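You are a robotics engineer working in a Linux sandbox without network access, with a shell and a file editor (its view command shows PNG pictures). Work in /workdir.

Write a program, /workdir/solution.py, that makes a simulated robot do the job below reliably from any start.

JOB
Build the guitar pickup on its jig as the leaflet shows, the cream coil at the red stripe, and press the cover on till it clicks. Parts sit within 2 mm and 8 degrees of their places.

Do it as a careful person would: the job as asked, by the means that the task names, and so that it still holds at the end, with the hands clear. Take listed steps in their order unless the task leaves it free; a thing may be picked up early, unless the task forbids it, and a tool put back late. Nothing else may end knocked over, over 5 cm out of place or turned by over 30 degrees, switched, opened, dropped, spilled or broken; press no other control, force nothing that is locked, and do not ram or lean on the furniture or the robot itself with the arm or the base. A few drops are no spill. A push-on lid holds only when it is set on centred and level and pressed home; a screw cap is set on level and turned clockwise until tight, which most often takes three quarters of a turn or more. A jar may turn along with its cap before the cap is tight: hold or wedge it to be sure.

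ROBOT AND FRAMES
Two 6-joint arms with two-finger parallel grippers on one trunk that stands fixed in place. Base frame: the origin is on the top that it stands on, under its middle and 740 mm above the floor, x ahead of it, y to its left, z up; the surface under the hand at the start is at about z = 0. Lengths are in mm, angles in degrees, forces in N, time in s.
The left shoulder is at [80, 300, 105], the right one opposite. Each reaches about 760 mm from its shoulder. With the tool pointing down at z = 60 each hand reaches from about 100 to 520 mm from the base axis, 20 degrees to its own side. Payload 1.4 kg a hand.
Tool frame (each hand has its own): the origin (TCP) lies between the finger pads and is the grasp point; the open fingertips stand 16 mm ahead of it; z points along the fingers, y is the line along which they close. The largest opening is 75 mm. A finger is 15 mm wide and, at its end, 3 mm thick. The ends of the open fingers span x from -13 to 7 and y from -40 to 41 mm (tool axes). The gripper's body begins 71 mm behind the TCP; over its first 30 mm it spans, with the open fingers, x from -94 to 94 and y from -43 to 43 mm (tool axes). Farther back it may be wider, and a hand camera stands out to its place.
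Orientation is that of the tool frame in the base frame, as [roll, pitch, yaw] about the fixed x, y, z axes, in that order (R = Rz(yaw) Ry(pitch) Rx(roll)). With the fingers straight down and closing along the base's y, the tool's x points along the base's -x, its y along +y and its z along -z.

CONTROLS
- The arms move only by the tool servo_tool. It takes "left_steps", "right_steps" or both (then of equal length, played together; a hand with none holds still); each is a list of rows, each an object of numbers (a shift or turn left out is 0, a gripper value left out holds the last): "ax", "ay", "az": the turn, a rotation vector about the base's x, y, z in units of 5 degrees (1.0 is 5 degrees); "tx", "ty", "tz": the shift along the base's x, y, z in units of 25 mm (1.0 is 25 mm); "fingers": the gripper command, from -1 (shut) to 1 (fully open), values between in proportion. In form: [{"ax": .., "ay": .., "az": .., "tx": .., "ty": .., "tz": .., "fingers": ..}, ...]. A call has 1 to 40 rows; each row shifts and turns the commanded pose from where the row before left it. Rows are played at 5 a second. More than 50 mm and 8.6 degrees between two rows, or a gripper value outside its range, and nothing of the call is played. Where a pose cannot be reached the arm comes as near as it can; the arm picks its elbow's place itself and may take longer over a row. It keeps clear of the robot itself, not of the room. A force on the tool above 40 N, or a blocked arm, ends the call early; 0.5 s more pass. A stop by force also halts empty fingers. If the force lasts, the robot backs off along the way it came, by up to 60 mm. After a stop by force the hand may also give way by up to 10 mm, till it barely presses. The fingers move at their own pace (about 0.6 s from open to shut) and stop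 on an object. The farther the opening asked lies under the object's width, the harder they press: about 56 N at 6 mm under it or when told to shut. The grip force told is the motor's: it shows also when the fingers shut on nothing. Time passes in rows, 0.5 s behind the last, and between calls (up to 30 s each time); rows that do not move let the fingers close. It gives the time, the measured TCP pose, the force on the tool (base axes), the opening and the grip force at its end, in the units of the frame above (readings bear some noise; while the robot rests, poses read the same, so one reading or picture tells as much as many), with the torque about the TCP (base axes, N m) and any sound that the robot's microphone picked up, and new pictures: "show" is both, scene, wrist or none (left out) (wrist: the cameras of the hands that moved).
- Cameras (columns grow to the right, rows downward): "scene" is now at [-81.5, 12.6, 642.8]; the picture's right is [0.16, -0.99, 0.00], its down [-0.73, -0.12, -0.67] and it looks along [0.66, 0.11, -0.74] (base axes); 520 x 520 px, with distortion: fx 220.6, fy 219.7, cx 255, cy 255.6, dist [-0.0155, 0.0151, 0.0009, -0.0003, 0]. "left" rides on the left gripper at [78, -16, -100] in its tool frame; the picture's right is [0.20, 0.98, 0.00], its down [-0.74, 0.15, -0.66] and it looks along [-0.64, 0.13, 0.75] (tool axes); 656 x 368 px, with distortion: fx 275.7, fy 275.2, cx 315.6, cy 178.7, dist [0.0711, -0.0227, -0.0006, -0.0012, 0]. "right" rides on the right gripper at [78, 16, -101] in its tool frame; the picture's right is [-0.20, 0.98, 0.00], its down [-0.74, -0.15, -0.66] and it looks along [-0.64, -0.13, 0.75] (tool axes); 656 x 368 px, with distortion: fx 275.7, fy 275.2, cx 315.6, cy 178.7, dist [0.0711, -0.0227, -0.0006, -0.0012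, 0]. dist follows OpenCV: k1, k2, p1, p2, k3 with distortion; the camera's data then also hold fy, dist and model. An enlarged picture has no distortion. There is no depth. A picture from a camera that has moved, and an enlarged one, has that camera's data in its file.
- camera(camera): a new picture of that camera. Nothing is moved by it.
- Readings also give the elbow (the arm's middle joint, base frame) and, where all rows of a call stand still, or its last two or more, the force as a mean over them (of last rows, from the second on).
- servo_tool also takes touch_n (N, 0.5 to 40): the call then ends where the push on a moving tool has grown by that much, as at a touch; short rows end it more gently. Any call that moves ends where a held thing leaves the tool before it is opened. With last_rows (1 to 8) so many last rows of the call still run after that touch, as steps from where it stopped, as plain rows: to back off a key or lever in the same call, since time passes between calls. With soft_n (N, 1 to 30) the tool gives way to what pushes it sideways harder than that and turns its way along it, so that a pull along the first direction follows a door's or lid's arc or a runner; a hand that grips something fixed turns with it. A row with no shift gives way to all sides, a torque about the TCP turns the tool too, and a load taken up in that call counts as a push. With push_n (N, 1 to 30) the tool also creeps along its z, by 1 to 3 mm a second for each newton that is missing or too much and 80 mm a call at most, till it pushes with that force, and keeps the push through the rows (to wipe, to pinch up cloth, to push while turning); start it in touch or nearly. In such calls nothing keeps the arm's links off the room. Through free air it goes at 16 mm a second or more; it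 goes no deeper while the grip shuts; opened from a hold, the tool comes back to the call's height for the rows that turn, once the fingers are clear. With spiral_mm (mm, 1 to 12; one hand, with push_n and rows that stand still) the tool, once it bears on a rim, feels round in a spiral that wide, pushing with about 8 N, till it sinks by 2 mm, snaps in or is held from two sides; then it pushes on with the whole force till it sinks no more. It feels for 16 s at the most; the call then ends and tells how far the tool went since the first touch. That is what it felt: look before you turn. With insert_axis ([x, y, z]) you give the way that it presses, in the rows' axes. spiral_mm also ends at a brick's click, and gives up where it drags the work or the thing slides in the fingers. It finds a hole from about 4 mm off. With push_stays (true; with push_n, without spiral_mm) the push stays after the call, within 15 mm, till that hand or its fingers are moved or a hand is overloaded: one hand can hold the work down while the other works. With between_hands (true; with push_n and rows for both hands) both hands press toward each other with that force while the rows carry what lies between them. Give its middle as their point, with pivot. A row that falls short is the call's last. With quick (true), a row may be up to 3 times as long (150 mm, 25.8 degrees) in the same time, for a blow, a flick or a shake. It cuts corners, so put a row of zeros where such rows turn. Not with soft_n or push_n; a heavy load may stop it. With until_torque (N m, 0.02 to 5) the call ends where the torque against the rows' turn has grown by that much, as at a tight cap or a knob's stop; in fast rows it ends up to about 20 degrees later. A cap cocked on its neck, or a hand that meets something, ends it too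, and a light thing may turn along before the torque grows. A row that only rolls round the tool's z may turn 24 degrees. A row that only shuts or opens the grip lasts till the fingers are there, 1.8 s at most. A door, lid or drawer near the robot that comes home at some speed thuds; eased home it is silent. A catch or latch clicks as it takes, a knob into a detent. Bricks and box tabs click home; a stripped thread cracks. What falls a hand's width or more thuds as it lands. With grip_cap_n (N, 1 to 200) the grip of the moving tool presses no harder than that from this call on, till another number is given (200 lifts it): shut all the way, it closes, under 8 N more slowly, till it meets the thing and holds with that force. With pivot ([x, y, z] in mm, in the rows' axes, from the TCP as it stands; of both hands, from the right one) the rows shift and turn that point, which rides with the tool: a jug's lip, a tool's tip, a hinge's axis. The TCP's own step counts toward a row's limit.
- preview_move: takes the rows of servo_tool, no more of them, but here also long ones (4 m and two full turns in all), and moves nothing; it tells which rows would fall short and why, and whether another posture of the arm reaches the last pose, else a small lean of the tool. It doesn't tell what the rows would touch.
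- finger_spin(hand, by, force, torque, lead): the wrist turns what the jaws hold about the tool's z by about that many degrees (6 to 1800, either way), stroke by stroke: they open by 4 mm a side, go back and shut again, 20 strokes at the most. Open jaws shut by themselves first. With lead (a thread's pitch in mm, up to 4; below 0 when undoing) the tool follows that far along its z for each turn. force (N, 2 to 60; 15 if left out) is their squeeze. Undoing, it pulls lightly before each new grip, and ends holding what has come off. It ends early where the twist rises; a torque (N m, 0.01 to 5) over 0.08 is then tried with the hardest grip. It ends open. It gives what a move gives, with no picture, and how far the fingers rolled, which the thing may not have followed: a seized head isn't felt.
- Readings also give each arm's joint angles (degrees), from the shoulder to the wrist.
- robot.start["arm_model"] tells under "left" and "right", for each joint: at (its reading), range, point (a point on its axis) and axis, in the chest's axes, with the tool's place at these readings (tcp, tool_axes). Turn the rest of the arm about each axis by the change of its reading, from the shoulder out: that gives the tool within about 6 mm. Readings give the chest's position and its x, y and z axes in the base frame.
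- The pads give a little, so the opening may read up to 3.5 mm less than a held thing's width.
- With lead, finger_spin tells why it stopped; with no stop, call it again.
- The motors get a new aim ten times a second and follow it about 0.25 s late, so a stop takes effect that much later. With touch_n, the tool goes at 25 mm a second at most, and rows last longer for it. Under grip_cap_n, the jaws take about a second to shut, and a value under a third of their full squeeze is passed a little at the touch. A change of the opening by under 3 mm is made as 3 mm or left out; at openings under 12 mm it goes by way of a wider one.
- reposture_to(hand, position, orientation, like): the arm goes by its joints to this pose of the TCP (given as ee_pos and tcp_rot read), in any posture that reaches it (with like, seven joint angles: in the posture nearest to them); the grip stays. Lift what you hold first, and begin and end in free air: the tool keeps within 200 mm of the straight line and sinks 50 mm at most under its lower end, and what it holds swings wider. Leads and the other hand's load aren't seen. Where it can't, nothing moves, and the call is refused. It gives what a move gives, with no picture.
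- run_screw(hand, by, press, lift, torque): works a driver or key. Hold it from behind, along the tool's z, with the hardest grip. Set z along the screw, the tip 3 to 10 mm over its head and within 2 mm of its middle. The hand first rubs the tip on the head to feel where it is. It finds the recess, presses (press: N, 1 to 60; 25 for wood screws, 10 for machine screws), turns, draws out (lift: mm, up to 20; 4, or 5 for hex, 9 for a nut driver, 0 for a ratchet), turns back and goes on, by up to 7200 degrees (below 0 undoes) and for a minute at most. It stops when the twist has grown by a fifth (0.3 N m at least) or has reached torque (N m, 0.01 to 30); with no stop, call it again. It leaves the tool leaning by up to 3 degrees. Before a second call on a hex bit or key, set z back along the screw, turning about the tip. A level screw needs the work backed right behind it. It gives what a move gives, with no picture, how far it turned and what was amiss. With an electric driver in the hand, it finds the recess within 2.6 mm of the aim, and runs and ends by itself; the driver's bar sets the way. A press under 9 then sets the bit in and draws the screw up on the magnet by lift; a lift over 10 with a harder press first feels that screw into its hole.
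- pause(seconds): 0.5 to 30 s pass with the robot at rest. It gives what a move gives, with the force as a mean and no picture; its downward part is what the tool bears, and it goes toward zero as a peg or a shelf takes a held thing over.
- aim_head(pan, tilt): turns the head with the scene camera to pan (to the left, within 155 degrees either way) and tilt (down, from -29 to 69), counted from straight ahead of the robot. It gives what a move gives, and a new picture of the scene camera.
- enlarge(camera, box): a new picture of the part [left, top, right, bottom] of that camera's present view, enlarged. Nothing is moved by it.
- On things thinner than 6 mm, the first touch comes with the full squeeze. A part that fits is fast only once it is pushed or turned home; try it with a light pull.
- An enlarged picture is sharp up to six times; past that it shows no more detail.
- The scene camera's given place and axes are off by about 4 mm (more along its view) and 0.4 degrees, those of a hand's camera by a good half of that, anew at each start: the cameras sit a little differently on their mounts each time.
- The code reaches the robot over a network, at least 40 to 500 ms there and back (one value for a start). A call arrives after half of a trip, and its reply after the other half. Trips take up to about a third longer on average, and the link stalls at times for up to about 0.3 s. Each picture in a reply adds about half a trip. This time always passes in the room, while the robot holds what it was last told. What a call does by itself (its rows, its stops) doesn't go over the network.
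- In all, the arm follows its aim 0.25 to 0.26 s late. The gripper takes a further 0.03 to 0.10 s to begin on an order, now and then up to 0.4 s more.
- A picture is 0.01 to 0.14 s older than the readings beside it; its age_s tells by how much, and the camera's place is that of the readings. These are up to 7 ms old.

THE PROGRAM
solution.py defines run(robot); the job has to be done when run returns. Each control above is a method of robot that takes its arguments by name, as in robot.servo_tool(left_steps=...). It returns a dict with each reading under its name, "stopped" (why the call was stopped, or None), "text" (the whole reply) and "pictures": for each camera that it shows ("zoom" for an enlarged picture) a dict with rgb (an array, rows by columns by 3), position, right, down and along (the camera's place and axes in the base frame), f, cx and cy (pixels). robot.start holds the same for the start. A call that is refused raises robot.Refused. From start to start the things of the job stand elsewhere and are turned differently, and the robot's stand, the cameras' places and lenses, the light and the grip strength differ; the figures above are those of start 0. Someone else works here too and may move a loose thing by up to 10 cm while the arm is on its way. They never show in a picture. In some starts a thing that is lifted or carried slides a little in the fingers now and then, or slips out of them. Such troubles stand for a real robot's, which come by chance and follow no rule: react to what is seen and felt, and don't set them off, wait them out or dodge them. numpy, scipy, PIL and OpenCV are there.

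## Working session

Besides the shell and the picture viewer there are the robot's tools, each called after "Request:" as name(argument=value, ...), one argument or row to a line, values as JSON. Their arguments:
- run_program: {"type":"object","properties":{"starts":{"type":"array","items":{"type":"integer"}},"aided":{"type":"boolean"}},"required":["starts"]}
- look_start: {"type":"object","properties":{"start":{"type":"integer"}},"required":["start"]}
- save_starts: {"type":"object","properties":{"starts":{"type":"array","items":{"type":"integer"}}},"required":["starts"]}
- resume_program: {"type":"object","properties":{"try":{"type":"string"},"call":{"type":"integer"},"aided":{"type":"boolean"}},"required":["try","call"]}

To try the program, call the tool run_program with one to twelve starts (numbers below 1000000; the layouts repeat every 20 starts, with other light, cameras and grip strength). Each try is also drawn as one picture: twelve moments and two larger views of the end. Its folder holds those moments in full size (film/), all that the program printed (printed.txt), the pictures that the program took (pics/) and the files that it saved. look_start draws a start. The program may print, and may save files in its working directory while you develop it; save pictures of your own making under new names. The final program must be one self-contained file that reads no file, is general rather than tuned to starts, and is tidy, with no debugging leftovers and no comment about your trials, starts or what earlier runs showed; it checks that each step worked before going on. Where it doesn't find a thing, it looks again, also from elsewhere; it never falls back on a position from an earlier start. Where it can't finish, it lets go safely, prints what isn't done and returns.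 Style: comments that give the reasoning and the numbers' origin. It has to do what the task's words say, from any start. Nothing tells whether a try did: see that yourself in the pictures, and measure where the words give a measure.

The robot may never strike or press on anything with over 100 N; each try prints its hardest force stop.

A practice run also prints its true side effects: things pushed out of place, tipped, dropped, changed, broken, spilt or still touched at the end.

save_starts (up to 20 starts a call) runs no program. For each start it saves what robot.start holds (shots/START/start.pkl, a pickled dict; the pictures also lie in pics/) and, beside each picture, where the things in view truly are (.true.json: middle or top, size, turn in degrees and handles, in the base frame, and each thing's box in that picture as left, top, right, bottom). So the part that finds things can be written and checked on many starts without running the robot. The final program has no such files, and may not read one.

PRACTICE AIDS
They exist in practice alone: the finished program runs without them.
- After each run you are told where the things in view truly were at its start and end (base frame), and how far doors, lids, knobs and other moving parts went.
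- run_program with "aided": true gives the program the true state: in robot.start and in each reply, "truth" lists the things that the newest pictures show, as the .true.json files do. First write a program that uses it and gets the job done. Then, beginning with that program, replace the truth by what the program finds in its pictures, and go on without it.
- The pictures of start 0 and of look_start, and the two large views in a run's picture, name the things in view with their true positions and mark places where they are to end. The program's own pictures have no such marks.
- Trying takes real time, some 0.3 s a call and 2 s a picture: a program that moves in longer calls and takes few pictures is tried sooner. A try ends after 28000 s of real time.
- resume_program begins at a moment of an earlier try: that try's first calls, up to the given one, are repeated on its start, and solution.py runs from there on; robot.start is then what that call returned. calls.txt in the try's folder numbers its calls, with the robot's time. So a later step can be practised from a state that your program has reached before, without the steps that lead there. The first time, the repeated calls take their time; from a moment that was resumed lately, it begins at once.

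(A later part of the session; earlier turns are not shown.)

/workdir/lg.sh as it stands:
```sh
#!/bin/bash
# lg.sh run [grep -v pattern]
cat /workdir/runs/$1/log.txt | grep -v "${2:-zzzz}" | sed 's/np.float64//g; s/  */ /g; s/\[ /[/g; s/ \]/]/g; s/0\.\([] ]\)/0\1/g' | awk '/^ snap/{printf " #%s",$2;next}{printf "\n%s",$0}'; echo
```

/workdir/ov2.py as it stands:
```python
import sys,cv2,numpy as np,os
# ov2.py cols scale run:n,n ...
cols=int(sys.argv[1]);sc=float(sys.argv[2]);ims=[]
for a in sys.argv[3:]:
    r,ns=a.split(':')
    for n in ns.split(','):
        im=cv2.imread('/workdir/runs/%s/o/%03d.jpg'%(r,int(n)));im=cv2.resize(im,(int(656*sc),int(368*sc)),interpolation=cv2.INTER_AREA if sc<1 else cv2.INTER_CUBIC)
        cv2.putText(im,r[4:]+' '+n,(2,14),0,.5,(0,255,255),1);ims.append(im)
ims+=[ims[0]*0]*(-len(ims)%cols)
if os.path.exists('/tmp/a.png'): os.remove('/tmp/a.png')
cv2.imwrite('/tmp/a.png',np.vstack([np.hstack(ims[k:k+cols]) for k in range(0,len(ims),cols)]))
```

```bash
cd /workdir; cat ev.sh; ./ev.sh 033_start2 170 | cut -c1-200 | head -150
```

```text
#!/bin/bash
# events of a run
./lg.sh $1 '^   \(nudge\|error\|look\|held\|bias\|slid\)\|snap\|^  \(link\|closed\|found\)\|^fixtures\|^ *locate' | cut -c1-${2:-170}

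mount left [0.03 1.65 3.51 -0.22 -0.07 0.1] [(0.66), (0.6)]
mount right [1.76 2. -4.98 -0.12 -0.13 0.06] [(0.52), (0.57)]
MAP ba 0.67 mag0.70 spw0.69 spw0.69 boc0.77 bob0.74 co 0.58 pog0.82 pog0.82 pog0.81 pog0.79 pos0.74 pog0.68 pog0.67 pos0.63 pos0.61 pos0.56 pos0.54 pos0.50 pos0.47 pos0.4
== 0 baseplate try 0 call 24 t 12.2 cpu 36
grip baseplate [304.67 316.04 28.84] [-0 0 1.] True left cost 0.0 36.0 43.0 tool [-1. 0.06 -0 0 0 -1.]
 PLACED [0 0.1 0.07 -0.03 -0.18 -0.11] 0.77
== 1 magnet try 0 call 48 t 95.2 cpu 39
grip magnet [299.52 230.99 22.91] [0 0 1.] True left cost 0.0 12.3 19.3 tool [1. -0.06 0 0 -0 -1.]
 PLACED [0.21 0.15 -0.04 0.13 0.05 0.03] 0.79
== 2 spacer try 0 call 80 t 143.7 cpu 41
grip spacer [204.47 236.4 22.92] [0 0 1.] True left cost 0.0 4.0 11.0 tool [1. -0.06 0 0 -0 -1.]
 PLACED [0.64 0.16 0.3 0.32 1.24 0.09] 0.88
== 3 spacer try 0 call 105 t 186.2 cpu 44
grip spacer [249.49 233.81 22.92] [0 0 1.] True left cost 0.0 4.0 11.0 tool [1. -0.06 0 0 -0 -1.]
 PLACED [-0.2 0.1 -0.03 0.05 -0.01 0.2] 0.89
== 4 cream coil try 0 call 128 t 225.5 cpu 46
grip bobbin [234.11 333.61 18.13] [-0.01 -0.03 1.] True left cost 0.0 66.7 73.7 tool [-0.57 0.82 -0.01 0.03 0.01 -1.]
 PLACED [-0.13 -0.1 0.34 -0.05 -0.26 -0.09] 0.9
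== 5 black coil try 0 call 152 t 269.9 cpu 48
grip bobbin [154.09 322.02 8.67] [-0 1. 0] False left cost 7.7 11.04 18.04 tool [-0.99 0.12 -0 -0.07 -0.57 -0.82]
ASIDE [160 80 8.95] [0 1. 0]
== 5 black coil try 1 call 182 t 328.5 cpu 52
grip bobbin [160.8 81.05 8.65] [0 1. 0] False left cost 0.6 66.7 73.7 tool [0.71 0.71 0 -0.1 0.1 -0.99]
AGAIN
AGAIN
AGAIN
TROUBLE the fingers do not come down round the part call 245
== 5 black coil try 2 call 245 t 437.2 cpu 55
FIXTURE MOVED [1.89 -1.86 0 -0 -0 -0.61]
MAP bob0.77 co 0.59 pog0.82 pog0.82 pog0.80 pog0.80 pos0.74 pog0.68 pog0.67 pos0.63 pos0.61 pos0.55 pos0.55 pos0.50 pos0.47 pos0.40
grip bobbin [161.27 82.37 8.72] [-0 1. -0.01] False right cost 1.2 11.04 18.04 tool [-0.76 0.65 -0.01 0.01 -0 -1.]
ASIDE [160 70 10.1] [0 -0.65 0.76]
== 5 black coil try 3 call 298 t 515.2 cpu 67
grip bobbin [161.57 69.91 5.52] [-0 -0 1.] True left cost 2.6 66.7 73.7 tool [1. -0.01 -0 -0.01 -0.5 -0.87]
FOLDED [10, 17]
 PLACED [-0.14 0.17 -0.15 0.05 0.25 0.01] 0.97
== 6 silver pole try 0 call 324 t 572.5 cpu 71
grip pole [173.53 -95.99 21.] [0 0 1.] True left cost 0.0 4.76 11.76 tool [0.87 0.5 0 0 0 -1.]
 revised True [-0.2 0.17 0.01 -0.05 0.05 -0.28] [('silver', (0.72), np.float32(0.1))]
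 PLACED [-0.01 -0.03 0.27 0.13 0.01 -0] 0.71
 filling 0.12 0.13 0.64
== 7 silver pole try 0 call 360 t 624.6 cpu 76
NO GRIP; inspecting [179.53 -24.1 2.38]
 revised True [1.15 -0.02 -0 -0.01 -0 0.28] [('silver', (0.55), np.float32(0.08))]
== 7 silver pole try 1 call 364 t 642.7 cpu 83
grip pole [180.68 -24.12 2.38] [0 1. 0] True left cost 5.2 4.76 11.76 tool [1. 0.02 -0 0.01 -0.57 -0.82]
TROUBLE the fingers have not closed on the part call 378
== 7 silver pole try 2 call 378 t 680.5 cpu 88
MAP co 0.58 pog0.82 pog0.82 pog0.81 pog0.80 pog0.68 pog0.68 pos0.61 pos0.56 pos0.53 pos0.50 pos0.47 pos0.41 pos0.36
grip pole [258.29 -51.88 21.] [0 0 1.] True left cost 0.0 4.76 11.76 tool [0.97 -0.26 0 0 0 -1.]
 revised True [-0.4 -0.14 -0.01 -0.07 -0 0.08] [('silver', (0.62), np.float32(0.12))]
 SLID
 PLACED [0.04 0.07 -0.09 -0.25 0.12 -0] 0.65
 filling 0.13 0.13 0.63
== 8 silver pole try 0 call 428 t 749.6 cpu 97
grip pole [332.77 -28.92 9.] [0 -0 1.] True right cost 0.0 4.76 11.76 tool [-1. 0 -0 0 -0 -1.]
 revised True [-1.73 0.06 -0 0.01 0.03 0.13] [('silver', (0.5), np.float32(0.13))]
 SLID
 SLID
 PLACED [-0.01 -0.03 0.01 0.13 -0.01 0] 0.6
 filling 0.11 0.10 0.66
== 9 silver pole try 0 call 467 t 818.3 cpu 102
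grip pole [241.4 -230.69 9.] [-0 0 1.] True right cost 0.0 4.76 11.76 tool [1. -0 -0 -0 0 -1.]
 revised True [-0.26 -0.19 -0.01 -0.03 -0.02 0.13] [('silver', (0.55), np.float32(0.12))]
 PLACED [-0.01 -0.05 -0.02 0.19 0 0] 0.61
 filling 0.12 0.12 0.63
== 10 silver pole try 0 call 504 t 874.0 cpu 106
NO GRIP; inspecting [394.72 -178.51 2.38]
 revised False [0 0 0 0 0 0] []
== 10 silver pole try 1 call 507 t 883.1 cpu 111
grip pole [181.46 -218.7 21.] [0 -0 1.] True right cost 0.0 4.76 11.76 tool [0.26 0.97 0 0 -0 -1.]
 revised True [-0.04 -0.15 0 -0.03 -0.02 -0.11] [('silver', (0.48), np.float32(0.1))]
 PLACED [0.02 -0 -0.12 -0.03 0.07 -0] 0.71
 filling 0.16 0.19 0.42
== 11 silver pole try 0 call 544 t 944.1 cpu 116
NO GRIP; inspecting [403.67 -159.09 2.38]
 revised False [0 0 0 0 0 0] []
== 11 silver pole try 1 call 547 t 954.3 cpu 121
grip pole [269.67 10.72 22.03] [-0 0 1.] True left cost 0.0 4.76 11.76 tool [0.97 0.26 -0 -0 0 -1.]
 revised False [0 0 0 0 0 0] []
== 11 silver pole try 2 call 551 t 971.0 cpu 124
SEARCH 0 45
MAP co 0.59 pog0.83 pog0.82 pog0.81 pog0.79 pog0.68 pog0.67 pos0.38 pos0.38 pos0.35
NO GRIP; inspecting [378.9 -144.36 22.23]
 revised False [0 0 0 0 0 0] []
== 11 silver pole try 3 call 576 t 1005.7 cpu 135
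NO GRIP; inspecting [432.34 198.37 2.38]
 revised False [0 0 0 0 0 0] []
== 11 silver pole try 4 call 580 t 1019.5 cpu 137
NO GRIP; inspecting [455.99 -207.09 2.38]
 revised False [0 0 0 0 0 0] []
== 11 silver pole try 5 call 584 t 1033.0 cpu 139
SEARCH 1 45
SWEEP [254.8 -128.91 15.] [('gold', array([279.35, -100.91, 21.]), (0.73)), ('gold', array([291.35, -125.01, 21.]), (0.73)), ('gold', array([261.17, -153.98, 21.]), (0.57
SEARCH 2 45
SWEEP [354.8 -128.91 15.] []
SEARCH 3 45
SWEEP [154.8 -128.91 15.] [('gold', array([172.48, -161.93, 21.]), (0.63))]
SEARCH 4 45
SWEEP [254.8 -228.91 15.] [('gold', array([288.4 , -206.79, 20.98]), (0.77)), ('gold', array([295.42, -180.89, 21.]), (0.75)), ('silver', array([321.34, -248.49, 9.]), (0
grip pole [321.34 -248.49 9.] [0 -0 1.] True right cost 0.0 4.76 11.76 tool [-0.26 0.97 -0 0 -0 -1.]
 revised False [0 0 0 0 0 0] [('silver', (0.55), np.float32(0.08))]
TROUBLE the fingers have not closed on the part call 606
== 11 silver pole try 6 call 606 t 1074.9 cpu 146
MAP co 0.83 pog0.83 pog0.82 pog0.81 pog0.80 pog0.68 pog0.68 pos0.37
grip pole [216.03 11.25 22.03] [-0 0 1.] True left cost 0.0 4.76 11.76 tool [0.87 0.5 -0 -0 0 -1.]
 revised False [0 0 0 0 0 0] []
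== 11 silver pole try 7 call 630 t 1104.0 cpu 155
SEARCH 5 45
SWEEP [254.8 -28.91 15.] []
SEARCH 6 45
SWEEP [254.8 71.09 15.] []
SEARCH 7 45
SWEEP [354.8 -228.91 15.] []
SEARCH 8 45
SWEEP [354.8 -28.91 15.] []
SEARCH 9 45
SWEEP [154.8 -228.91 15.] []
SEARCH 10 45
SWEEP [154.8 -28.91 15.] [('silver', array([178.82, -24.7 , 2.38]), (0.5))]
grip pole [178.82 -24.7 2.38] [0 1. -0] False right cost 0.0 4.76 11.76 tool [-0.98 0.17 0 -0 -0 -1.]
 revised True [-0.21 0.07 0 -0 0 -1.98] [('silver', (0.46), np.float32(0.13))]
ASIDE [170 70 2.68] [0 1. 0]
== 11 silver pole try 8 call 674 t 1221.0 cpu 166
NO GRIP; inspecting [169.78 70.21 2.38]
 revised True [-0.27 1.85 -0 -0 0 -0.04] [('silver', (0.56), np.float32(0.13))]
== 11 silver pole try 9 call 678 t 1240.0 cpu 171
grip pole [169.51 72.06 2.38] [0 1. 0] True left cost 6.2 4.76 11.76 tool [0.01 1. 0 0.57 -0.01 -0.82]
REPLAN
== 11 silver pole try 10 call 681 t 1250.6 cpu 176
grip pole [169.51 72.06 2.38] [0 1. 0] False left cost 0.0 4.76 11.76 tool [0.01 1. 0 -0 0 -1.]
 revised True [-0.08 -0.07 0.01 -0 -0.01 -2.39] [('silver', 0.46, np.float32(0.13))]
AGAIN
ASIDE [170 70 2.68] [0 1. 0]
== 11 silver pole try 11 call 708 t 1299.9 cpu 182
grip pole [171.77 67.63 2.38] [0 1. 0] False left cost 0.0 4.76 11.76 tool [0.01 1. 0 -0 0 -1.]
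 revised True [-2.96 -0.22 6.62 0.47 89.99 0.49] [('silver', 0.46, np.float32(0.13))]
REPLAN
== 11 silver pole try 12 call 711 t 1307.8 cpu 188
grip pole [168.81 67.41 9.] [0 0 1.] True left cost 0.0 4.76 11.76 tool [0.87 0.5 0 0 -0 -1.]
 revised True [2.13 -0.39 -6.62 0.84 -89.99 0.82] [('silver', (0.55), np.float32(0.13))]
REPLAN
== 11 silver pole try 13 call 714 t 1314.7 cpu 191
grip pole [170.94 67.02 2.38] [-0 1. 0] False left cost 0.0 4.76 11.76 tool [-0.02 1. 0 -0 -0 -1.]
 revised True [0.36 0.04 0 -0 -0.01 -5.11] [('silver', 0.46, np.float32(0.13))]
ASIDE [170 70 2.68] [0 1. 0]
== 11 silver pole try 14 call 736 t 1357.8 cpu 196
grip pole [169.37 69.59 2.38] [0 1. 0] False left cost 0.0 4.76 11.76 tool [0.01 1. 0 -0 0 -1.]
 revised False [0 0 0 0 0 0] []
```

View /workdir/runs/033_start2/film.png

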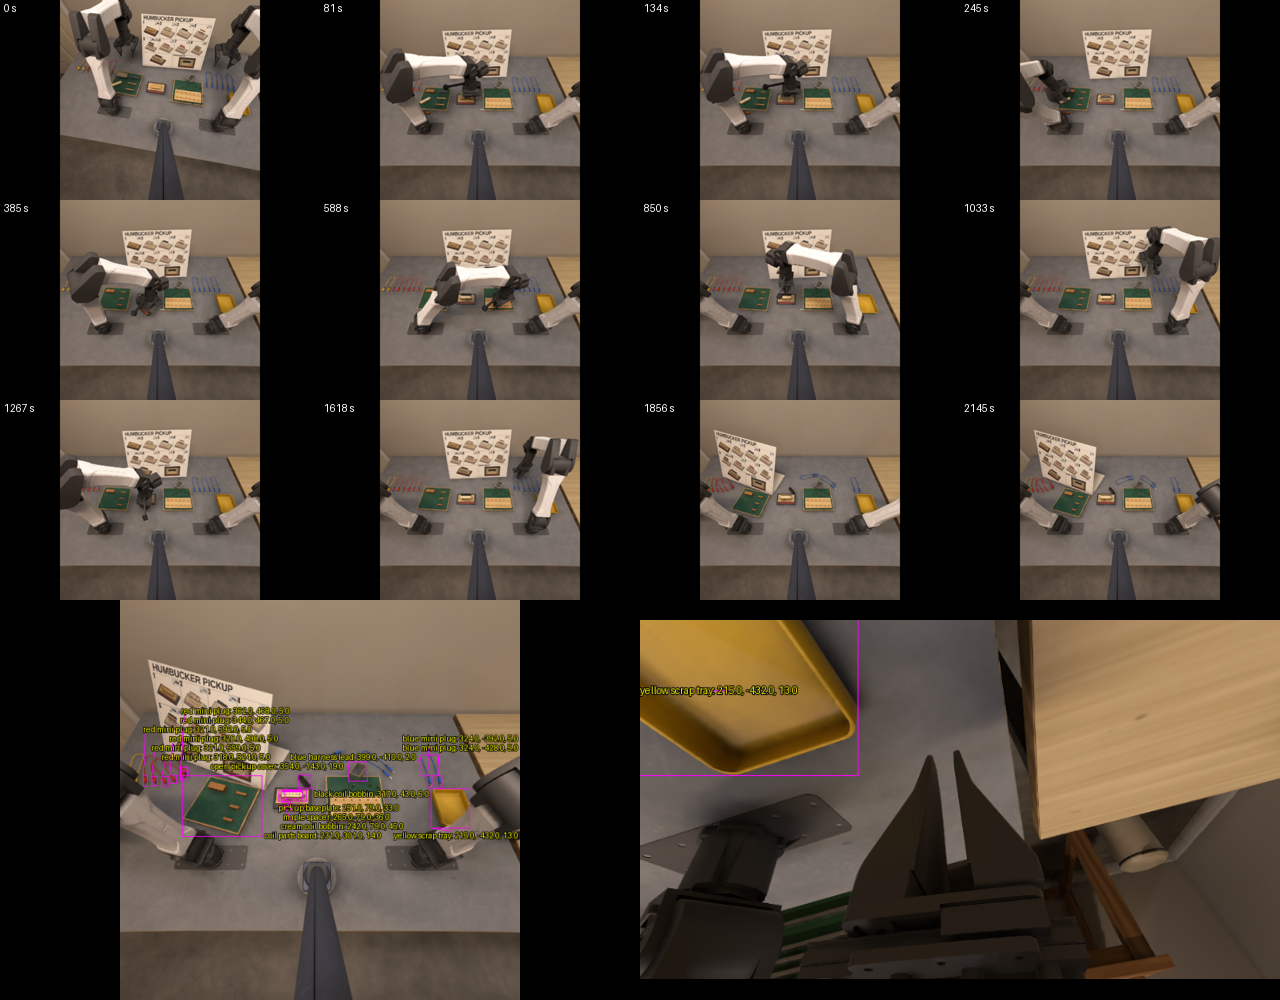

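```bash
cd /workdir; ./ev.sh 033_start2 170 | cut -c1-200 | sed -n '150,260p'
```

```text
 revised False [0 0 0 0 0 0] []
== 11 silver pole try 15 call 739 t 1365.4 cpu 202
SEARCH 11 45
SWEEP [154.8 71.09 15.] [('silver', array([168.62, 68.27, 2.38]), (0.5))]
grip pole [168.62 68.27 2.38] [0 1. 0] False left cost 0.0 4.76 11.76 tool [-0.03 1. 0 0 0 -1.]
 revised True [0.28 -0.02 -0 -0 -0 -3.28] [('silver', 0.46, np.float32(0.17))]
ASIDE [170 70 2.68] [0 1. 0]
== 11 silver pole try 16 call 766 t 1418.6 cpu 209
grip pole [170.36 68.12 2.38] [0 1. 0] False left cost 0.0 4.76 11.76 tool [0.01 1. 0 -0 0 -1.]
 revised False [0 0 0 0 0 0] []
== 11 silver pole try 17 call 769 t 1425.9 cpu 214
SEARCH 12 45
SWEEP [454.8 -128.91 15.] [('silver', array([456.39, -160.5 , 2.35]), (0.46))]
TROUBLE no grip takes the silver pole call 773
== 11 silver pole try 18 call 773 t 1440.7 cpu 223
MAP co 0.83 pog0.83 pog0.82 pog0.80 pog0.79 pog0.68 pog0.67
SEARCH 13 45
SEARCH 14 45
SWEEP [254.8 -328.91 15.] []
SEARCH 15 45
SWEEP [354.8 71.09 15.] []
SEARCH 16 45
SWEEP [454.8 -228.91 15.] []
SEARCH 17 45
SWEEP [454.8 -28.91 15.] []
SEARCH 18 45
SEARCH 19 45
SEARCH 20 45
SWEEP [154.8 -328.91 15.] []
SEARCH 21 45
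SWEEP [354.8 -328.91 15.] [('silver', array([418.67, -289.34, 9.01]), 0.46)]
grip pole [418.67 -289.34 9.01] [-0 0 1.] True right cost 0.0 4.76 11.76 tool [-0 1. -0 -0 0 -1.]
 revised False [0 0 0 0 0 0] []
AGAIN
AGAIN
ASTRAY [-5.51 39.39 77.29 70.83 92.14 60.82] [0.79 -2.62 0.64 8.46 -1.44 -2.24] 183.8736603280346
TROUBLE the arm has not followed call 886
== 11 silver pole try 19 call 886 t 1654.5 cpu 238
MAP co 0.83 pog0.83 pog0.82 pog0.80 pog0.79 pog0.68 pog0.67 pos0.37
grip pole [221.85 11.17 22.03] [-0 0 1.] True left cost 0.0 4.76 11.76 tool [0.87 0.5 -0 -0 0 -1.]
 revised False [0 0 0 0 0 0] []
== 11 silver pole try 20 call 911 t 1686.6 cpu 245
SEARCH 22 45
SWEEP [254.8 171.09 15.] []
SEARCH 23 45
SWEEP [154.8 171.09 15.] [('silver', array([170.86, 69.27, 2.38]), (0.5))]
grip pole [170.86 69.27 2.38] [-0 1. 0] True right cost 4.2 4.76 11.76 tool [-0.03 -1. 0 -0.57 0.02 -0.82]
 POOR pole_board 0.33/31 coil_board 0.11/8
 POOR jig 0.06/69 pole_board 0.00/20 pole 0.20/66
 POOR jig 0.11/38
TROUBLE the jig or a board is not where it was call 927
== 11 silver pole try 21 call 927 t 1734.7 cpu 252
MAP co 0.83 pog0.83 pog0.82 pog0.81 pog0.78 pog0.68 pog0.66 pog0.59 pos0.39
grip pole [298.71 24.6 2.39] [-0 1. -0] False left cost 2.0 18.0 25.0 tool [0 1. 0 0 0 -1.]
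 revised True [-3.89 -0.74 6.62 90 -0.16 0.14] [('gold', (0.51), np.float32(0.68)), ('gold', (0.51), np.float32(0.12)), ('silver', (0.49), np.float32(0.66)), ('silver', (
REPLAN
== 11 silver pole try 22 call 953 t 1772.7 cpu 260
grip pole [315.54 36.14 8.65] [-0.09 0.5 0.86] True right cost 0.0 4.76 11.76 tool [-0.7 0.61 -0.36 0.5 0.07 -0.86]
ASTRAY [57.25 37.52 86.84 38.68 138.64 102.74] [-1.28 -2.48 -2.56 -3.31 8.88 0.74] 84.28617321021525
TROUBLE the arm has not followed call 959
== 11 silver pole try 23 call 959 t 1798.4 cpu 263
FIXTURE MOVED [-25.45 18.42 0 0 -0 -12.25]
MAP co 0.79 pog0.83 pog0.81 pog0.80 pog0.79 pog0.69 pog0.68 pog0.59 pog0.59 pog0.57
SEARCH 24 45
SWEEP [354.8 171.09 15.] []
SEARCH 25 45
SWEEP [454.8 -328.91 15.] []
SEARCH 26 45
ASTRAY [38.26 47.89 58.87 60.41 110.61 96.93] [-1.2 -2.75 -0.48 1.25 5.26 -1.03] 155.3665775134848
TROUBLE the arm has not followed call 990
== 11 silver pole try 24 call 990 t 1847.9 cpu 270
MAP co 0.79 pog0.83 pog0.80 pog0.80 pog0.79 pog0.68 pog0.68 pog0.60 pos0.58 pos0.54
grip pole [294.43 24.13 9.] [0 0 -1.] True right cost 1.4 4.76 11.76 tool [-0.71 0.71 -0 0 -0 -1.]
ASTRAY [47.4 48.4 59.26 78.72 113.6 106.28] [-2.02 -0.96 -0.98 2.98 8.25 0.14] 121.73815092997722
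TROUBLE the arm has not followed call 1013
== 11 silver pole try 25 call 1013 t 1884.4 cpu 281
MAP co 0.80 pog0.82 pog0.82 pog0.80 pog0.79 pog0.69 pog0.68 pog0.59 pos0.58 pog0.57
FOLDED [-28, -27, -17, 28]
NO GRIP; inspecting [316.4 36.25 8.36]
 revised True [-4.48 0.87 0.64 -2.95 35.03 1.23] [('gold', (0.52), np.float32(0.68)), ('gold', (0.52), np.float32(0.75)), ('silver', (0.51), np.float32(0.73)), ('gold', (
== 11 silver pole try 26 call 1038 t 1918.2 cpu 289
grip pole [298.75 23.2 8.91] [0.3 0.25 0.92] True left cost 2.0 4.76 11.76 tool [-0.4 0.84 -0.37 0.38 -0.22 -0.9]
TROUBLE the fingers have not closed on the part call 1052
== 11 silver pole try 27 call 1052 t 1952.4 cpu 297
MAP co 0.79 pog0.83 pog0.81 pog0.80 pog0.79 pog0.69 pog0.67 pog0.57 pog0.51 pos0.51
grip pole [334.39 53.54 9.] [-0 -0 1.] True left cost 0.0 4.76 11.76 tool [0.71 0.71 -0 -0 -0 -1.]
FOLDED [-28, -28, -23, 27]
 revised True [4.4 -1.36 -0.33 -15.91 -25.3 -0.86] [('gold', (0.54), np.float32(0.68)), ('gold', (0.51), np.float32(0.5)), ('gold', (0.5), np.float32(0.78))]
== 11 silver pole try 28 call 1078 t 1988.7 cpu 305
SEARCH 27 45
SEARCH 28 45
SEARCH 29 45
SWEEP [254.8 -428.91 15.] []
SEARCH 30 45
SWEEP [154.8 -428.91 15.] []
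SEARCH 31 45
SWEEP [354.8 -428.91 15.] []
SEARCH 32 45
SWEEP [254.8 271.09 15.] []
SEARCH 33 45
SEARCH 34 45
SWEEP [154.8 271.09 15.] []
SEARCH 35 45
SEARCH 36 45
SWEEP [354.8 271.09 15.] []
SEARCH 37 45
SWEEP [454.8 -428.91 15.] []
SEARCH 38 45
SWEEP [54.8 -428.91 15.] []
SEARCH 39 45
SEARCH 40 45
```

```bash
cd /workdir; ./ev.sh 033_start4 170 | cut -c1-170 | sed -n '18,130p'
```

```text
grip bobbin [283.7 126.53 5.65] [-0 -0 1.] True left cost 1.0 66.7 73.7 tool [0.95 0.3 -0 -0 -0 -1.]
 PLACED [-0.44 -0.07 0.31 0 -0.11 -0.01] 0.91
== 5 black coil try 0 call 143 t 229.9 cpu 34
grip bobbin [276.75 309.55 17.97] [-0 -0 1.] True left cost 0.0 66.7 73.7 tool [-0.98 0.2 -0 0 0 -1.]
 PLACED [-0.04 0.19 0.19 0.05 -0.2 0.2] 0.93
== 6 silver pole try 0 call 169 t 271.8 cpu 36
grip pole [229.35 -88.59 21.] [-0 0 1.] True left cost 0.0 4.76 11.76 tool [0.97 -0.26 -0 -0 0 -1.]
 revised True [0.13 -0.06 0 0.02 -0.03 0.13] [('silver', (0.53), np.float32(0.11))]
 PLACED [0.02 0.05 -0.24 -0.21 0.04 -0] 0.62
 filling 0.11 0.15 0.64
== 7 silver pole try 0 call 194 t 309.4 cpu 41
grip pole [351.99 -117.35 21.] [-0 0 1.] True right cost 0.0 4.76 11.76 tool [-0.5 0.87 0 -0 0 -1.]
 revised True [-0.01 0.29 -0.02 0.05 -0.02 -0.17] [('silver', (0.65), np.float32(0.13))]
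 PLACED [-0.05 -0.03 0.02 0.05 -0.2 -0] 0.72
 filling 0.09 0.12 0.41
== 8 silver pole try 0 call 222 t 356.8 cpu 46
grip pole [332.36 -235.17 21.] [-0 0 1.] True right cost 0.0 4.76 11.76 tool [-0.26 0.97 0 -0 0 -1.]
 revised True [0.03 0.02 0 0.03 -0 0.06] [('silver', (0.75), np.float32(0.13))]
 PLACED [-0.03 -0 -0.24 -0.02 -0.13 -0] 0.67
 filling 0.06 0.09 0.68
== 9 silver pole try 0 call 251 t 402.1 cpu 51
NO GRIP; inspecting [364.35 -70.55 2.38]
 revised True [-0.34 -0.83 0 0 0 -0.19] [('gold', (0.74), np.float32(0.98)), ('silver', (0.54), np.float32(0.09))]
== 9 silver pole try 1 call 254 t 410.4 cpu 57
grip pole [364.01 -71.38 2.38] [-0 1. -0] True left cost 6.2 4.76 11.76 tool [1. -0 0 -0 -0.57 -0.82]
TROUBLE the fingers have not closed on the part call 272
== 9 silver pole try 2 call 272 t 448.3 cpu 62
MAP co 0.80 pog0.78 pog0.76 pog0.73 pog0.73 pog0.69 pog0.66 pos0.61 pos0.52 pos0.38 pos0.37
grip pole [290.07 -283.66 9.] [0 -0 1.] True right cost 0.0 4.76 11.76 tool [-0 1. -0 0 -0 -1.]
 revised True [0.16 -0.19 -0.01 0.02 0.02 -0.1] [('silver', (0.63), np.float32(0.12))]
 PLACED [-0.02 -0.01 -0.14 0.04 -0.07 -0] 0.97
 filling 0.11 0.15 0.38
== 10 silver pole try 0 call 307 t 505.3 cpu 71
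grip pole [244. -258.94 28.48] [-0 -0 1.] True right cost 0.0 4.76 11.76 tool [-0.26 0.97 0 -0 -0 -1.]
 revised True [4.34 -3.59 -7.45 -0.02 0.02 -0.09] [('silver', (0.7), np.float32(0.12))]
 PLACED [-0.04 0 -0.1 0.01 -0.15 -0] 0.65
 filling 0.08 0.11 0.76
== 11 silver pole try 0 call 333 t 548.8 cpu 76
NO GRIP; inspecting [251.38 -186.75 25.16]
 revised False [0 0 0 0 0 0] []
== 11 silver pole try 1 call 336 t 554.4 cpu 79
NO GRIP; inspecting [474.96 -217.89 2.38]
 revised False [0 0 0 0 0 0] []
== 11 silver pole try 2 call 339 t 560.1 cpu 80
SEARCH 0 40
MAP co 0.80 pog0.78 pog0.76 pog0.74 pog0.73 pog0.68 pog0.66
SEARCH 1 40
SWEEP [310.35 -176.02 15.] [('gold', array([322.73, -188.12, 20.99]), (0.77)), ('gold', array([316.93, -155.13, 21.]), (0.67))]
SEARCH 2 40
SWEEP [210.35 -176.02 15.] [('gold', array([228.1 , -155.27, 21.01]), (0.66))]
SEARCH 3 40
SWEEP [310.35 -76.02 15.] [('silver', array([364.53, -70.45, 2.39]), (0.47))]
grip pole [364.53 -70.45 2.39] [0 1. 0] False right cost 0.0 4.76 11.76 tool [-0.98 -0.21 -0 0 -0 -1.]
 revised True [0.9 -0.33 -0.01 -0 0 -12.15] [('gold', (0.74), np.float32(1.03)), ('silver', (0.54), np.float32(0.15))]
REPLAN
== 11 silver pole try 3 call 363 t 600.3 cpu 92
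grip pole [365.43 -70.78 2.37] [-0 1. 0] True left cost 6.2 4.76 11.76 tool [1. 0 0 0 -0.57 -0.82]
TROUBLE the fingers have not closed on the part call 377
== 11 silver pole try 4 call 377 t 634.9 cpu 97
MAP co 0.80 pog0.77 pog0.77 pog0.73 pog0.73 pog0.69 pog0.66
SEARCH 4 40
SWEEP [410.35 -176.02 15.] [('gold', array([392.69, -130.48, 21.]), (0.74)), ('gold', array([391.51, -161.58, 20.99]), (0.69)), ('silver', array([480.01, -223.9 , 9.]), (
TROUBLE no grip takes the silver pole call 392
== 11 silver pole try 5 call 392 t 657.6 cpu 160
MAP co 0.80 pog0.77 pog0.76 pog0.74 pog0.74 pog0.69 pog0.67
SEARCH 5 40
SWEEP [310.35 -276.02 15.] []
SEARCH 6 40
SWEEP [310.35 23.98 15.] []
SEARCH 7 40
SWEEP [210.35 -76.02 15.] []
SEARCH 8 40
SWEEP [410.35 -76.02 15.] [('gold', array([397.1 , -73.54, 9.]), (0.75)), ('gold', array([392.47, -130.28, 21.]), (0.68)), ('silver', array([366.32, -70.87, 2.39]), (0.66
grip pole [366.32 -70.87 2.39] [0 1. -0] True left cost 6.2 4.76 11.76 tool [1. -0.02 0 -0.01 -0.57 -0.82]
TROUBLE the fingers have not closed on the part call 431
== 11 silver pole try 6 call 431 t 772.6 cpu 172
MAP co 0.80 pog0.77 pog0.76 pog0.74 pog0.74 pog0.70 pog0.66 pos0.38
grip pole [271.21 -33.11 22.65] [-0 -0 1.] True left cost 0.0 4.76 11.76 tool [0.87 0.5 -0 -0 -0 -1.]
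 revised False [0 0 0 0 0 0] []
== 11 silver pole try 7 call 446 t 797.8 cpu 178
SEARCH 9 40
SWEEP [210.35 -276.02 15.] []
SEARCH 10 40
SWEEP [410.35 -276.02 15.] []
SEARCH 11 40
SWEEP [210.35 23.98 15.] []
SEARCH 12 40
SWEEP [110.35 -176.02 15.] []
SEARCH 13 40
SWEEP [510.35 -176.02 15.] []
SEARCH 14 40
SWEEP [310.35 -376.02 15.] []
SEARCH 15 40
SWEEP [410.35 23.98 15.] []
SEARCH 16 40
SEARCH 17 40
SWEEP [510.35 -76.02 15.] []
SEARCH 18 40
SEARCH 19 40
SWEEP [210.35 -376.02 15.] []
SEARCH 20 40
SWEEP [410.35 -376.02 15.] [('silver', array([402.07, -327.94, 2.38]), 0.46)]
grip pole [402.07 -327.94 2.38] [-0 1. -0] False right cost 2.0 18.0 25.0 tool [-1. 0.06 0 -0 0 -1.]
 revised False [0 0 0 0 0 0] []
TROUBLE the fingers have not closed on the part call 512
== 11 silver pole try 8 call 512 t 935.4 cpu 188
MAP co 0.80 pog0.77 pog0.77 pog0.74 pog0.74 pog0.69 pog0.67 pos0.35
grip pole [292.14 -33.43 22.65] [0 -0 1.] True left cost 0.0 4.76 11.76 tool [0.87 0.5 0 0 -0 -1.]
 revised False [0 0 0 0 0 0] []
== 11 silver pole try 9 call 527 t 960.5 cpu 196
SEARCH 21 40
SWEEP [510.35 -276.02 15.] []
SEARCH 22 40
```

```bash
cd /workdir; cat lg.sh; ./lg.sh 033_start2 'xxxx' | awk '/^SEARCH 21 45/,/== 11 silver pole try 23/' | cut -c1-190 | grep -v '^   nudge\|^   error' | head -120
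```

```text
#!/bin/bash
# lg.sh run [grep -v pattern]
cat /workdir/runs/$1/log.txt | grep -v "${2:-zzzz}" | sed 's/np.float64//g; s/  */ /g; s/\[ /[/g; s/ \]/]/g; s/0\.\([] ]\)/0\1/g' | awk '/^ snap/{printf " #%s",$2;next}{printf "\n%s",$0}'; echo
SEARCH 21 45
 look 0 dbias [-0.25 -0.03 0.24 0.11 -0.08 -0.11] pole_board 0.94/10 cover 0.94/144 sd [1.6 1.1 2.59]
 bias right [-5. 15. 95. 70 91. 1.] [-0.7 0.67 -0.32 0.24 -0.67 -0.55] #325
 look 300 dbias [0.01 0 0.02 0.01 -0.01 0] pole_board 0.80/1 sd [2.47 1.88 3.91] #326
SWEEP [354.8 -328.91 15.] [('silver', array([418.67, -289.34, 9.01]), 0.46)]
grip pole [418.67 -289.34 9.01] [-0 0 1.] True right cost 0.0 4.76 11.76 tool [-0 1. -0 -0 0 -1.]
 look 0 dbias [0 0 0 0 0 0] sd [3.24 4.71 6.]
 bias right [2. 21. 86. 63. 91. 2.] [-0.68 0.67 -0.31 0.26 -0.67 -0.55] #327
 look 280 dbias [0 0 0 0 0 0] sd [4.84 6.9 8.68] #328
 revised False [0 0 0 0 0 0] [] #329
 error [4.29 0.28 0.22 -0.82 -0.37] h 58.9 miss 4.78
 nudge [0 6.6 0 -0.91 0 0] got [-0.07 6.69 0.21 -0.75 0.05 0.02]
 error [1.71 0.81 0.26 -0.06 -0.27] h 17.4 miss 2.11
 nudge [0 0.62 0 -0.37 -0.24 0] got [-0.07 0.07 0.06 -0.53 -0.19 -0.08]
 error [-0.53 0.66 0.05 0.52 -0.27] h 16.5 miss 0.95
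 look 280 dbias [0.99 -2.65 -1.16 -0.6 0.06 -3.01] pole 0.37/71 sd [3.02 1.3 4.4] #330
 error [-8.59 -3.41 0.13 1.61 -4.25] h 37.1 miss 10.47
 nudge [0 3.03 0 1.85 1.83 3.74] got [0.09 3.24 -0.01 1.74 1.8 3.58]
 error [-0.6 -0.66 1.95 -0.27 -0.77] h 17.9 miss 1.07
 nudge [-0.98 0.73 0 0.12 -1.8 -0.21] got [-1.02 1.08 -0.02 0.08 -1.71 -0.13]
 error [-0.35 0.46 0.24 -0.4 0.13] h 11.5 miss 0.65
 nudge [0 -0.34 0 0 0 0] got [-0.05 -0.39 0.01 -0.12 0.04 0.05]
 error [-0.87 0.89 0.28 -0.27 0.23] h 13.7 miss 1.39
 look 280 dbias [-0.12 -0.62 0.02 0.45 0.08 0.88] pole 0.27/71 sd [3.04 1.12 4.31] #331
 error [1.34 1.54 0.39 -0.91 1.2] h 18.1 miss 2.34
 nudge [0 0.74 0 -0.31 -0.73 -1.09] got [0.08 1.03 -0.07 -0.15 -0.73 -1.2]
 error [0.4 -0.39 -0.35 -0.74 -0.07] h 12.1 miss 0.62
 look 280 dbias [0.17 0.5 -0.84 0.71 0.36 0.18] pole 0.30/71 sd [3.11 1.01 4.44] #332
 error [-0.15 0.09 0.07 -1.2 -0.04] h 12.7 miss 0.48
 nudge [0 2.11 0 0 0 0] got [0.06 1.29 -0.83 0.68 0.01 0.03]
 nudge [0 1.4 0 0 0 0] got [-0.09 0.08 -0 0.03 -0.01 0.01]
 nudge [0 1.33 0 0 0 0] got [-0.01 0.2 -0.25 0.25 -0.01 -0.01]
 nudge [0 1.31 0 0 0 0] got [0 0.39 -0.53 0.44 -0.02 0]
 nudge [0 1.29 0 0 0 0] got [0.07 0.13 -0.16 0.13 -0 -0.03]
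 nudge [0 1.27 0 0 0 0] got [0.02 0.16 -0.18 0.22 -0.02 0.02]
 look 280 dbias [0.08 -2.86 2.56 -1.95 0.17 0.51] pole 0.34/70 sd [3.09 1.05 4.3] #333
 nudge [0 2.37 0 0 0 0] got [-0.06 0.03 -0.02 -0.05 -0.01 0.03]
 nudge [0 2.35 0 0 0 0] got [0 -0 0 -0 -0 0]
 nudge [0 2.35 0 0 0 0] got [-0.01 0.01 0.01 -0.02 0 -0.01]
 nudge [0 2.33 0 0 0 0] got [0.01 0.22 -0.3 0.29 -0.01 0.01]
 nudge [0 2.33 0 0 0 0] got [0.03 0.08 -0.1 0.12 -0.01 0.02]
 nudge [0 2.33 0 -0 0 0] got [0.09 0.3 -0.35 0.65 -0.04 -0.02]
 error [2.28 -0.89 0.14 -2.09 0.34] h 13.6 miss 0.98
AGAIN
 nudge [0 -0.07 0 0 0 0] got [-0.14 -0.68 0.64 -0.56 0.05 -0.03]
 error [2.53 0.15 0.17 -1.71 0.45] h 14.9 miss 2.82
 nudge [0 0 0 -0.55 0 0] got [-0.01 -0.08 0.12 -0.25 -0.09 -0.01]
 error [1.92 -0.08 0.08 -1.48 0.45] h 14.8 miss 2.14
 look 280 dbias [-0.3 -0.11 0.15 -0.22 -0.48 0.02] pole 0.35/71 sd [3.07 1.08 3.99] #334
 error [1.61 0.33 -0.42 -1.29 0.8] h 14.5 miss 1.87
 nudge [0 0 0 -0.35 0 0] got [-0.02 0.05 -0.18 0.09 -0.07 -0.04]
 error [1.23 0.24 -0.49 -1.32 0.78] h 14.9 miss 1.44
 look 280 dbias [0.14 -0.01 0.03 0.05 0.21 0.28] pole 0.34/70 sd [3.13 1.1 4.15] #335
 error [2.02 -0.32 -0.18 -1.31 0.93] h 14.6 miss 2.31
 nudge [0 0 0 -0.43 0.12 0] got [0.07 -0 -0.06 -0.02 0.04 0.05]
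 error [1.68 -0.67 -0.14 -1.27 0.91] h 14.8 miss 2.05
 look 280 dbias [-0.17 0.2 -0.09 -0.17 -0.28 0.07] pole 0.36/70 sd [2.99 1.21 3.93] #336
 error [0.6 -0.31 -0.48 -0.98 1.13] h 13.7 miss 0.92
 nudge [0 2.29 0 0 0 0] got [0.14 0.1 -0 0.02 -0.09 0.05]
 nudge [0 2.2 0 0 0 0] got [-0.09 0.32 -0.42 0.31 0.08 0.01]
 nudge [0 2.17 0 0 0 0] got [-0 0.01 0.03 0.05 -0.11 -0]
 nudge [0 2.15 0 0 0 0] got [0.04 0.19 -0.27 0.17 -0 -0.06]
 nudge [0 2.13 0 0 0 0] got [-0.09 0.1 -0.14 0.14 0.09 0.01]
 nudge [0 2.13 0 0 0 0] got [0.12 0.22 -0.25 0.43 -0.03 0.01]
 look 280 dbias [0.53 1.44 -1.63 0.92 -0.42 -6.62] pole 0.26/70 sd [3. 1.83 4.37] #337
 nudge [0 1.81 0 0 0 0] got [-0.02 -0.06 -0.02 -0.01 0.02 0.05]
 nudge [0 1.88 0 0 0 0] got [-0.05 0.01 0.05 -0.07 -0.09 -0.05]
 nudge [0 1.82 0 0 0 0] got [0.07 0 -0.01 0 0 -0.03]
 nudge [0 1.82 0 0 0 0] got [0.03 -0.01 -0.01 0.02 -0 0.03]
 nudge [0 1.84 0 0 0 0] got [-0.06 0.02 -0.03 0.01 0.01 -0.06]
 nudge [0 1.84 0 0 0 0] got [0.01 0.23 -0.29 0.27 -0.01 0.01]
 error [-2.57 -0.82 -1.16 -2.28 -6.1] h 10.7 miss 1.52
AGAIN
 nudge [0 -0.55 0 0 0 0] got [0.01 -1.05 1.18 -1.03 0.06 0.02]
 error [-2.08 -0.7 -1.08 -1.6 -6.1] h 12.0 miss 3.83
 nudge [0 -1.25 0 0 0 0] got [-0.04 -1.23 1.02 0.11 0 0.06]
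 error [3.07 -0.31 -1.09 -2.17 -5.99] h 15.8 miss 4.50
 nudge [0 -0.71 0 -0.73 1.49 5.69] got [0.11 -0.61 0.12 -0.61 1.44 5.81]
 error [0.86 -0.96 0.43 -1.51 -0.32] h 18.6 miss 1.44
 look 280 dbias [0.26 -1.18 1.24 -1.02 -0.08 -1.82] pole 0.34/71 sd [3.15 1.84 4.05] #338
 error [1.4 -1.14 0.29 -0.84 -2.37] h 20.0 miss 2.31
 nudge [0 1.07 0 -0.29 0.86 2.08] got [-0.07 0.9 0.04 0.01 0.51 2.]
 error [1.55 -0.63 0.81 -0.83 -0.31] h 14.5 miss 1.86
 look 280 dbias [3.5 -2.46 2.65 -0.77 -0.76 -27.51] pole 0.27/70 sd [2.37 1.08 3.19] #339
 error [5.16 -4.1 -0.13 -1.19 -31.31] h 18.8 miss 16.86
 nudge [-4.11 1.78 -3.16 -0.04 -0.83 26.16] got [-4.02 1.82 -3.32 0.75 -1.41 26.25]
 error [-1.7 -3.48 -1.36 -0.64 -1.04] h 20.7 miss 4.33
 nudge [0 1.24 0 0.38 1.08 0] got [0.04 0.03 0.09 0.07 0.1 -0.06]
 error [-0.94 -3.37 -1.26 -0.76 -1.14] h 20.2 miss 3.92
 nudge [0 1.14 0 0.22 1.31 1.08] got [0.01 0.12 -0.15 0.3 0.22 1.31]
 error [-0.24 -3.71 -1.03 -1.04 0.16] h 20.2 miss 4.13
 look 280 dbias [-1.85 0.94 0.66 1.11 -0.66 22.46] pole 0.37/24 sd [3.21 1.75 4.11] #340
 error [4.26 -11.01 -1.16 -2.86 24.46] h 13.6 miss 17.69
 nudge [0 -1. 0 0 0 0] got [0.06 -1.35 0.45 -0.21 0.77 0.05]
 error [5.29 -8.97 -0.42 -2.61 24.43] h 19.5 miss 16.56
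 nudge [1.93 -0.45 0 -2.7 1.81 -21.56] got [2.15 -0.08 -0.02 -2.29 2.41 -21.11]
 error [-1.61 0.84 1.46 0.19 1.16] h 18.4 miss 2.10
 nudge [0 0.85 0 0.33 -0.59 -1.24] got [0.06 0.62 -0.23 0.3 -0.22 -1.04]
 error [-1.23 0.55 1.25 -0.07 0.05] h 15.7 miss 1.50
 look 280 dbias [0.04 -1.06 1.31 -0.98 -0.37 -1.96] pole 0.32/71 sd [2.93 1.48 3.84] #341
 error [0.25 1.01 0.85 0.42 -1.92] h 16.8 miss 1.49
 nudge [0 0.55 0 -0.06 0.08 1.69] got [-0.08 0.15 -0.05 0.08 0.24 1.41]
 error [0.36 1.2 1.09 0.38 -0.43] h 16.1 miss 1.41
 look 280 dbias [-0.14 0.75 -0.89 0.76 0.01 1.44] pole 0.36/71 sd [2.8 1.65 3.7] #342
 error [0.03 0.94 1.12 -0.18 1.18] h 15.7 miss 1.19
 nudge [0 0 0 0 -0.59 -1.21] got [0.03 0.06 -0.06 -0.02 -0.31 -1.32]
 error [-0.26 0.75 0.81 -0.16 -0.17] h 15.5 miss 0.89
 look 280 dbias [0.93 -0.99 0.96 -0.73 -0.42 -7.86] pole 0.28/71 sd [2.94 1.52 3.81] #343
 error [0.09 -0.41 0.42 0.17 -8.97] h 17.8 miss 4.37
 nudge [-1.24 0.68 0 -0.17 -0.52 7.44] got [-1.16 0.3 -0.3 0.63 -0.76 7.25]
 error [1.95 -1.09 -0.35 -0.38 -0.56] h 17.4 miss 2.50
 nudge [0 0.61 0 -0.41 0.36 0] got [0.04 0.24 -0.26 0.3 0.1 0.04]
 error [2.12 -1.05 -0.25 -0.6 -0.56] h 17.1 miss 2.64
 nudge [0 0.57 0 -0.45 0.35 0] got [-0.01 0.26 -0.33 0.29 0.01 -0.01]
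 error [1.99 -0.96 -0.23 -0.8 -0.56] h 17.0 miss 2.46
 look 280 dbias [0.72 1.51 -1.73 1.12 -0.39 -5.49] pole 0.31/70 sd [2.86 1.96 3.78] #344
 error [-0.99 -2.56 -0.6 -1.41 -6.78] h 15.0 miss 4.48
 nudge [0 -2.09 1.88 -1.68 2.27 6.23] got [0.02 -1.81 2.02 -1.38 2.47 6.16]
 error [1.8 0.55 1.91 -0.62 -0.65] h 17.6 miss 2.12
 nudge [0 0.66 0 -0.39 -0.17 0] got [-0.04 0.72 -0.66 0.52 0.01 -0.03]
```

```bash
cd /workdir; ./lg.sh 033_start4 'xxxx' | awk '/== 9 silver pole try 0/,/== 9 silver pole try 2/' | cut -c1-170 | head -90; ls runs/033_start2 runs/033_start2/film
```

```text
== 9 silver pole try 0 call 251 t 402.1 cpu 51
NO GRIP; inspecting [364.35 -70.55 2.38]
 look 0 dbias [0.22 0.15 -0.89 0.11 -0.42 0.22] jig 0.74/202 pole_board 0.98/86 coil_board 0.83/265 baseplate 0.70/72 bobbin 0.84/275 bobbin 0.75/261 sd [0.24 0.14 0.28]
 bias right [38. 32. 70 76. 88. 3.] [-0.9 3.76 -4.67 3.42 1.17 -1.76] #114
 look 280 dbias [-0.03 0.06 0.03 -0.05 -0 -0] jig 0.74/135 pole_board 0.94/64 sd [0.31 0.23 0.28] #115
 revised True [-0.34 -0.83 0 0 0 -0.19] [('gold', (0.74), np.float32(0.98)), ('silver', (0.54), np.float32(0.09))] #116
== 9 silver pole try 1 call 254 t 410.4 cpu 57
grip pole [364.01 -71.38 2.38] [-0 1. -0] True left cost 6.2 4.76 11.76 tool [1. -0 0 -0 -0.57 -0.82]
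 look 0 dbias [0.61 0.16 -0.3 0.75 -0.15 0.39] jig 0.84/31 pole_board 0.75/393 cover 0.72/108 sd [0.24 0.55 0.46]
 bias left [42. 17. 95. 38. 65. -42.] [-1.15 2.72 -3.04 3.11 -0.35 -0.78] #117
 look 280 dbias [0.03 0.17 -0.19 0.14 -0.02 -0.02] jig 0.87/33 pole_board 0.87/424 sd [0.13 0.3 0.23] #118
 error [13.63 -39. -5.19 -6.12 0.09] h 70.9 miss 45.91
 nudge [2.81 8.69 0 -9.52 0.77 2.72] got [2.83 8.67 0.12 -9.17 1. 2.97]
 error [3.49 -1.42 -0.63 -1.2 0.07] h 16.3 miss 4.19
 nudge [0 1.09 0 -0.83 0.45 0] got [-0.02 1.27 -0 -0.54 0.32 -0.02]
 error [1. -0.61 -0.5 -0.63 -0.07] h 6.9 miss 1.31
 look 280 dbias [0.06 -0.11 -0.14 0.15 0.13 0.07] jig 0.72/62 pole_board 0.85/279 pole 0.39/70 sd [0.07 0.39 0.13] #119
 error [1.02 -0.52 -0.68 -0.61 -0.16] h 8.5 miss 1.27
 nudge [0 0 0 -0.28 0 0] got [0.02 0.01 0.06 -0.16 -0.06 0.01]
 error [1.06 -0.04 -0.57 -0.58 -0.12] h 8.4 miss 1.18
 look 280 dbias [-0.01 0.03 -0.08 0.06 -0 -0.01] jig 0.71/64 pole_board 0.85/280 pole 0.34/70 sd [0.07 0.35 0.12] #120
 error [1.15 -0.11 -0.62 -0.57 -0.49] h 8.7 miss 1.31
 nudge [0 0 0 -0.2 0.23 0] got [0.02 -0.01 -0.05 -0.37 0.25 0.02]
 error [-0.5 0.7 -0.53 -0.18 -0.6] h 9.3 miss 1.00
 look 280 dbias [0 -0.02 -0.04 0.06 0.01 0.01] jig 0.71/62 pole_board 0.85/290 pole 0.42/67 sd [0.07 0.32 0.11] #121
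 error [-0.51 0.83 -0.46 -0.15 -0.72] h 9.2 miss 1.13
 nudge [0 0 0 0.24 0 0] got [-0.02 -0.05 -0.04 0.21 -0.05 -0.03]
 error [-0.09 0.37 -0.54 -0.28 -0.69] h 9.5 miss 0.54
 look 280 dbias [0 0.01 -0.01 0.03 0.02 -0.02] jig 0.72/63 pole_board 0.86/286 pole 0.38/69 sd [0.07 0.33 0.11] #122
 error [-0.29 0.39 -0.53 -0.21 -0.8] h 9.1 miss 0.67
 nudge [0 1.08 0 0 0 0] got [0.05 0.75 0.04 0.03 0.07 0.06]
 nudge [0 0.36 0 0 0 0] got [-0.02 0.23 0.08 -0.11 -0.05 -0.01]
 look 280 dbias [-0 0.03 -0.08 0.04 -0.01 0] jig 0.72/70 pole_board 0.82/277 pole 0.77/70 sd [0.07 0.36 0.12] #123
 error [0.46 0.53 -0.55 -0.25 -0.82] h 1.0 miss 0.32
 closed 0.0 4.76
TROUBLE the fingers have not closed on the part call 272
== 9 silver pole try 2 call 272 t 448.3 cpu 62
runs/033_start2:
bands.txt
calls.txt
film
film.png
log.txt
o
pics
printed.txt
s0_0.pkl
s10_0.pkl
s10_1.pkl
s11_0.pkl
s11_1.pkl
s11_10.pkl
s11_11.pkl
s11_12.pkl
s11_13.pkl
s11_14.pkl
s11_15.pkl
s11_16.pkl
s11_17.pkl
s11_18.pkl
s11_19.pkl
s11_2.pkl
s11_20.pkl
s11_21.pkl
s11_22.pkl
s11_23.pkl
s11_24.pkl
s11_25.pkl
s11_26.pkl
s11_27.pkl
s11_28.pkl
s11_29.pkl
s11_3.pkl
s11_30.pkl
s11_4.pkl
s11_5.pkl
s11_6.pkl
s11_7.pkl
s11_8.pkl
s11_9.pkl
s1_0.pkl
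s2_0.pkl
s3_0.pkl
s4_0.pkl
s5_0.pkl
s5_1.pkl
s5_2.pkl
s5_3.pkl
s6_0.pkl
s7_0.pkl
s7_1.pkl
s7_2.pkl
s8_0.pkl
s9_0.pkl
solution.py

runs/033_start2/film:
00_0s.png
01_81s.png
02_134s.png
03_245s.png
04_385s.png
05_588s.png
06_850s.png
07_1033s.png
08_1267s.png
09_1618s.png
10_1856s.png
11_2145s.png
```

```bash
cd /workdir; python3 ov2.py 2 1 033_start4:115,116,118,119,122,123
```

```text
(no output)
```

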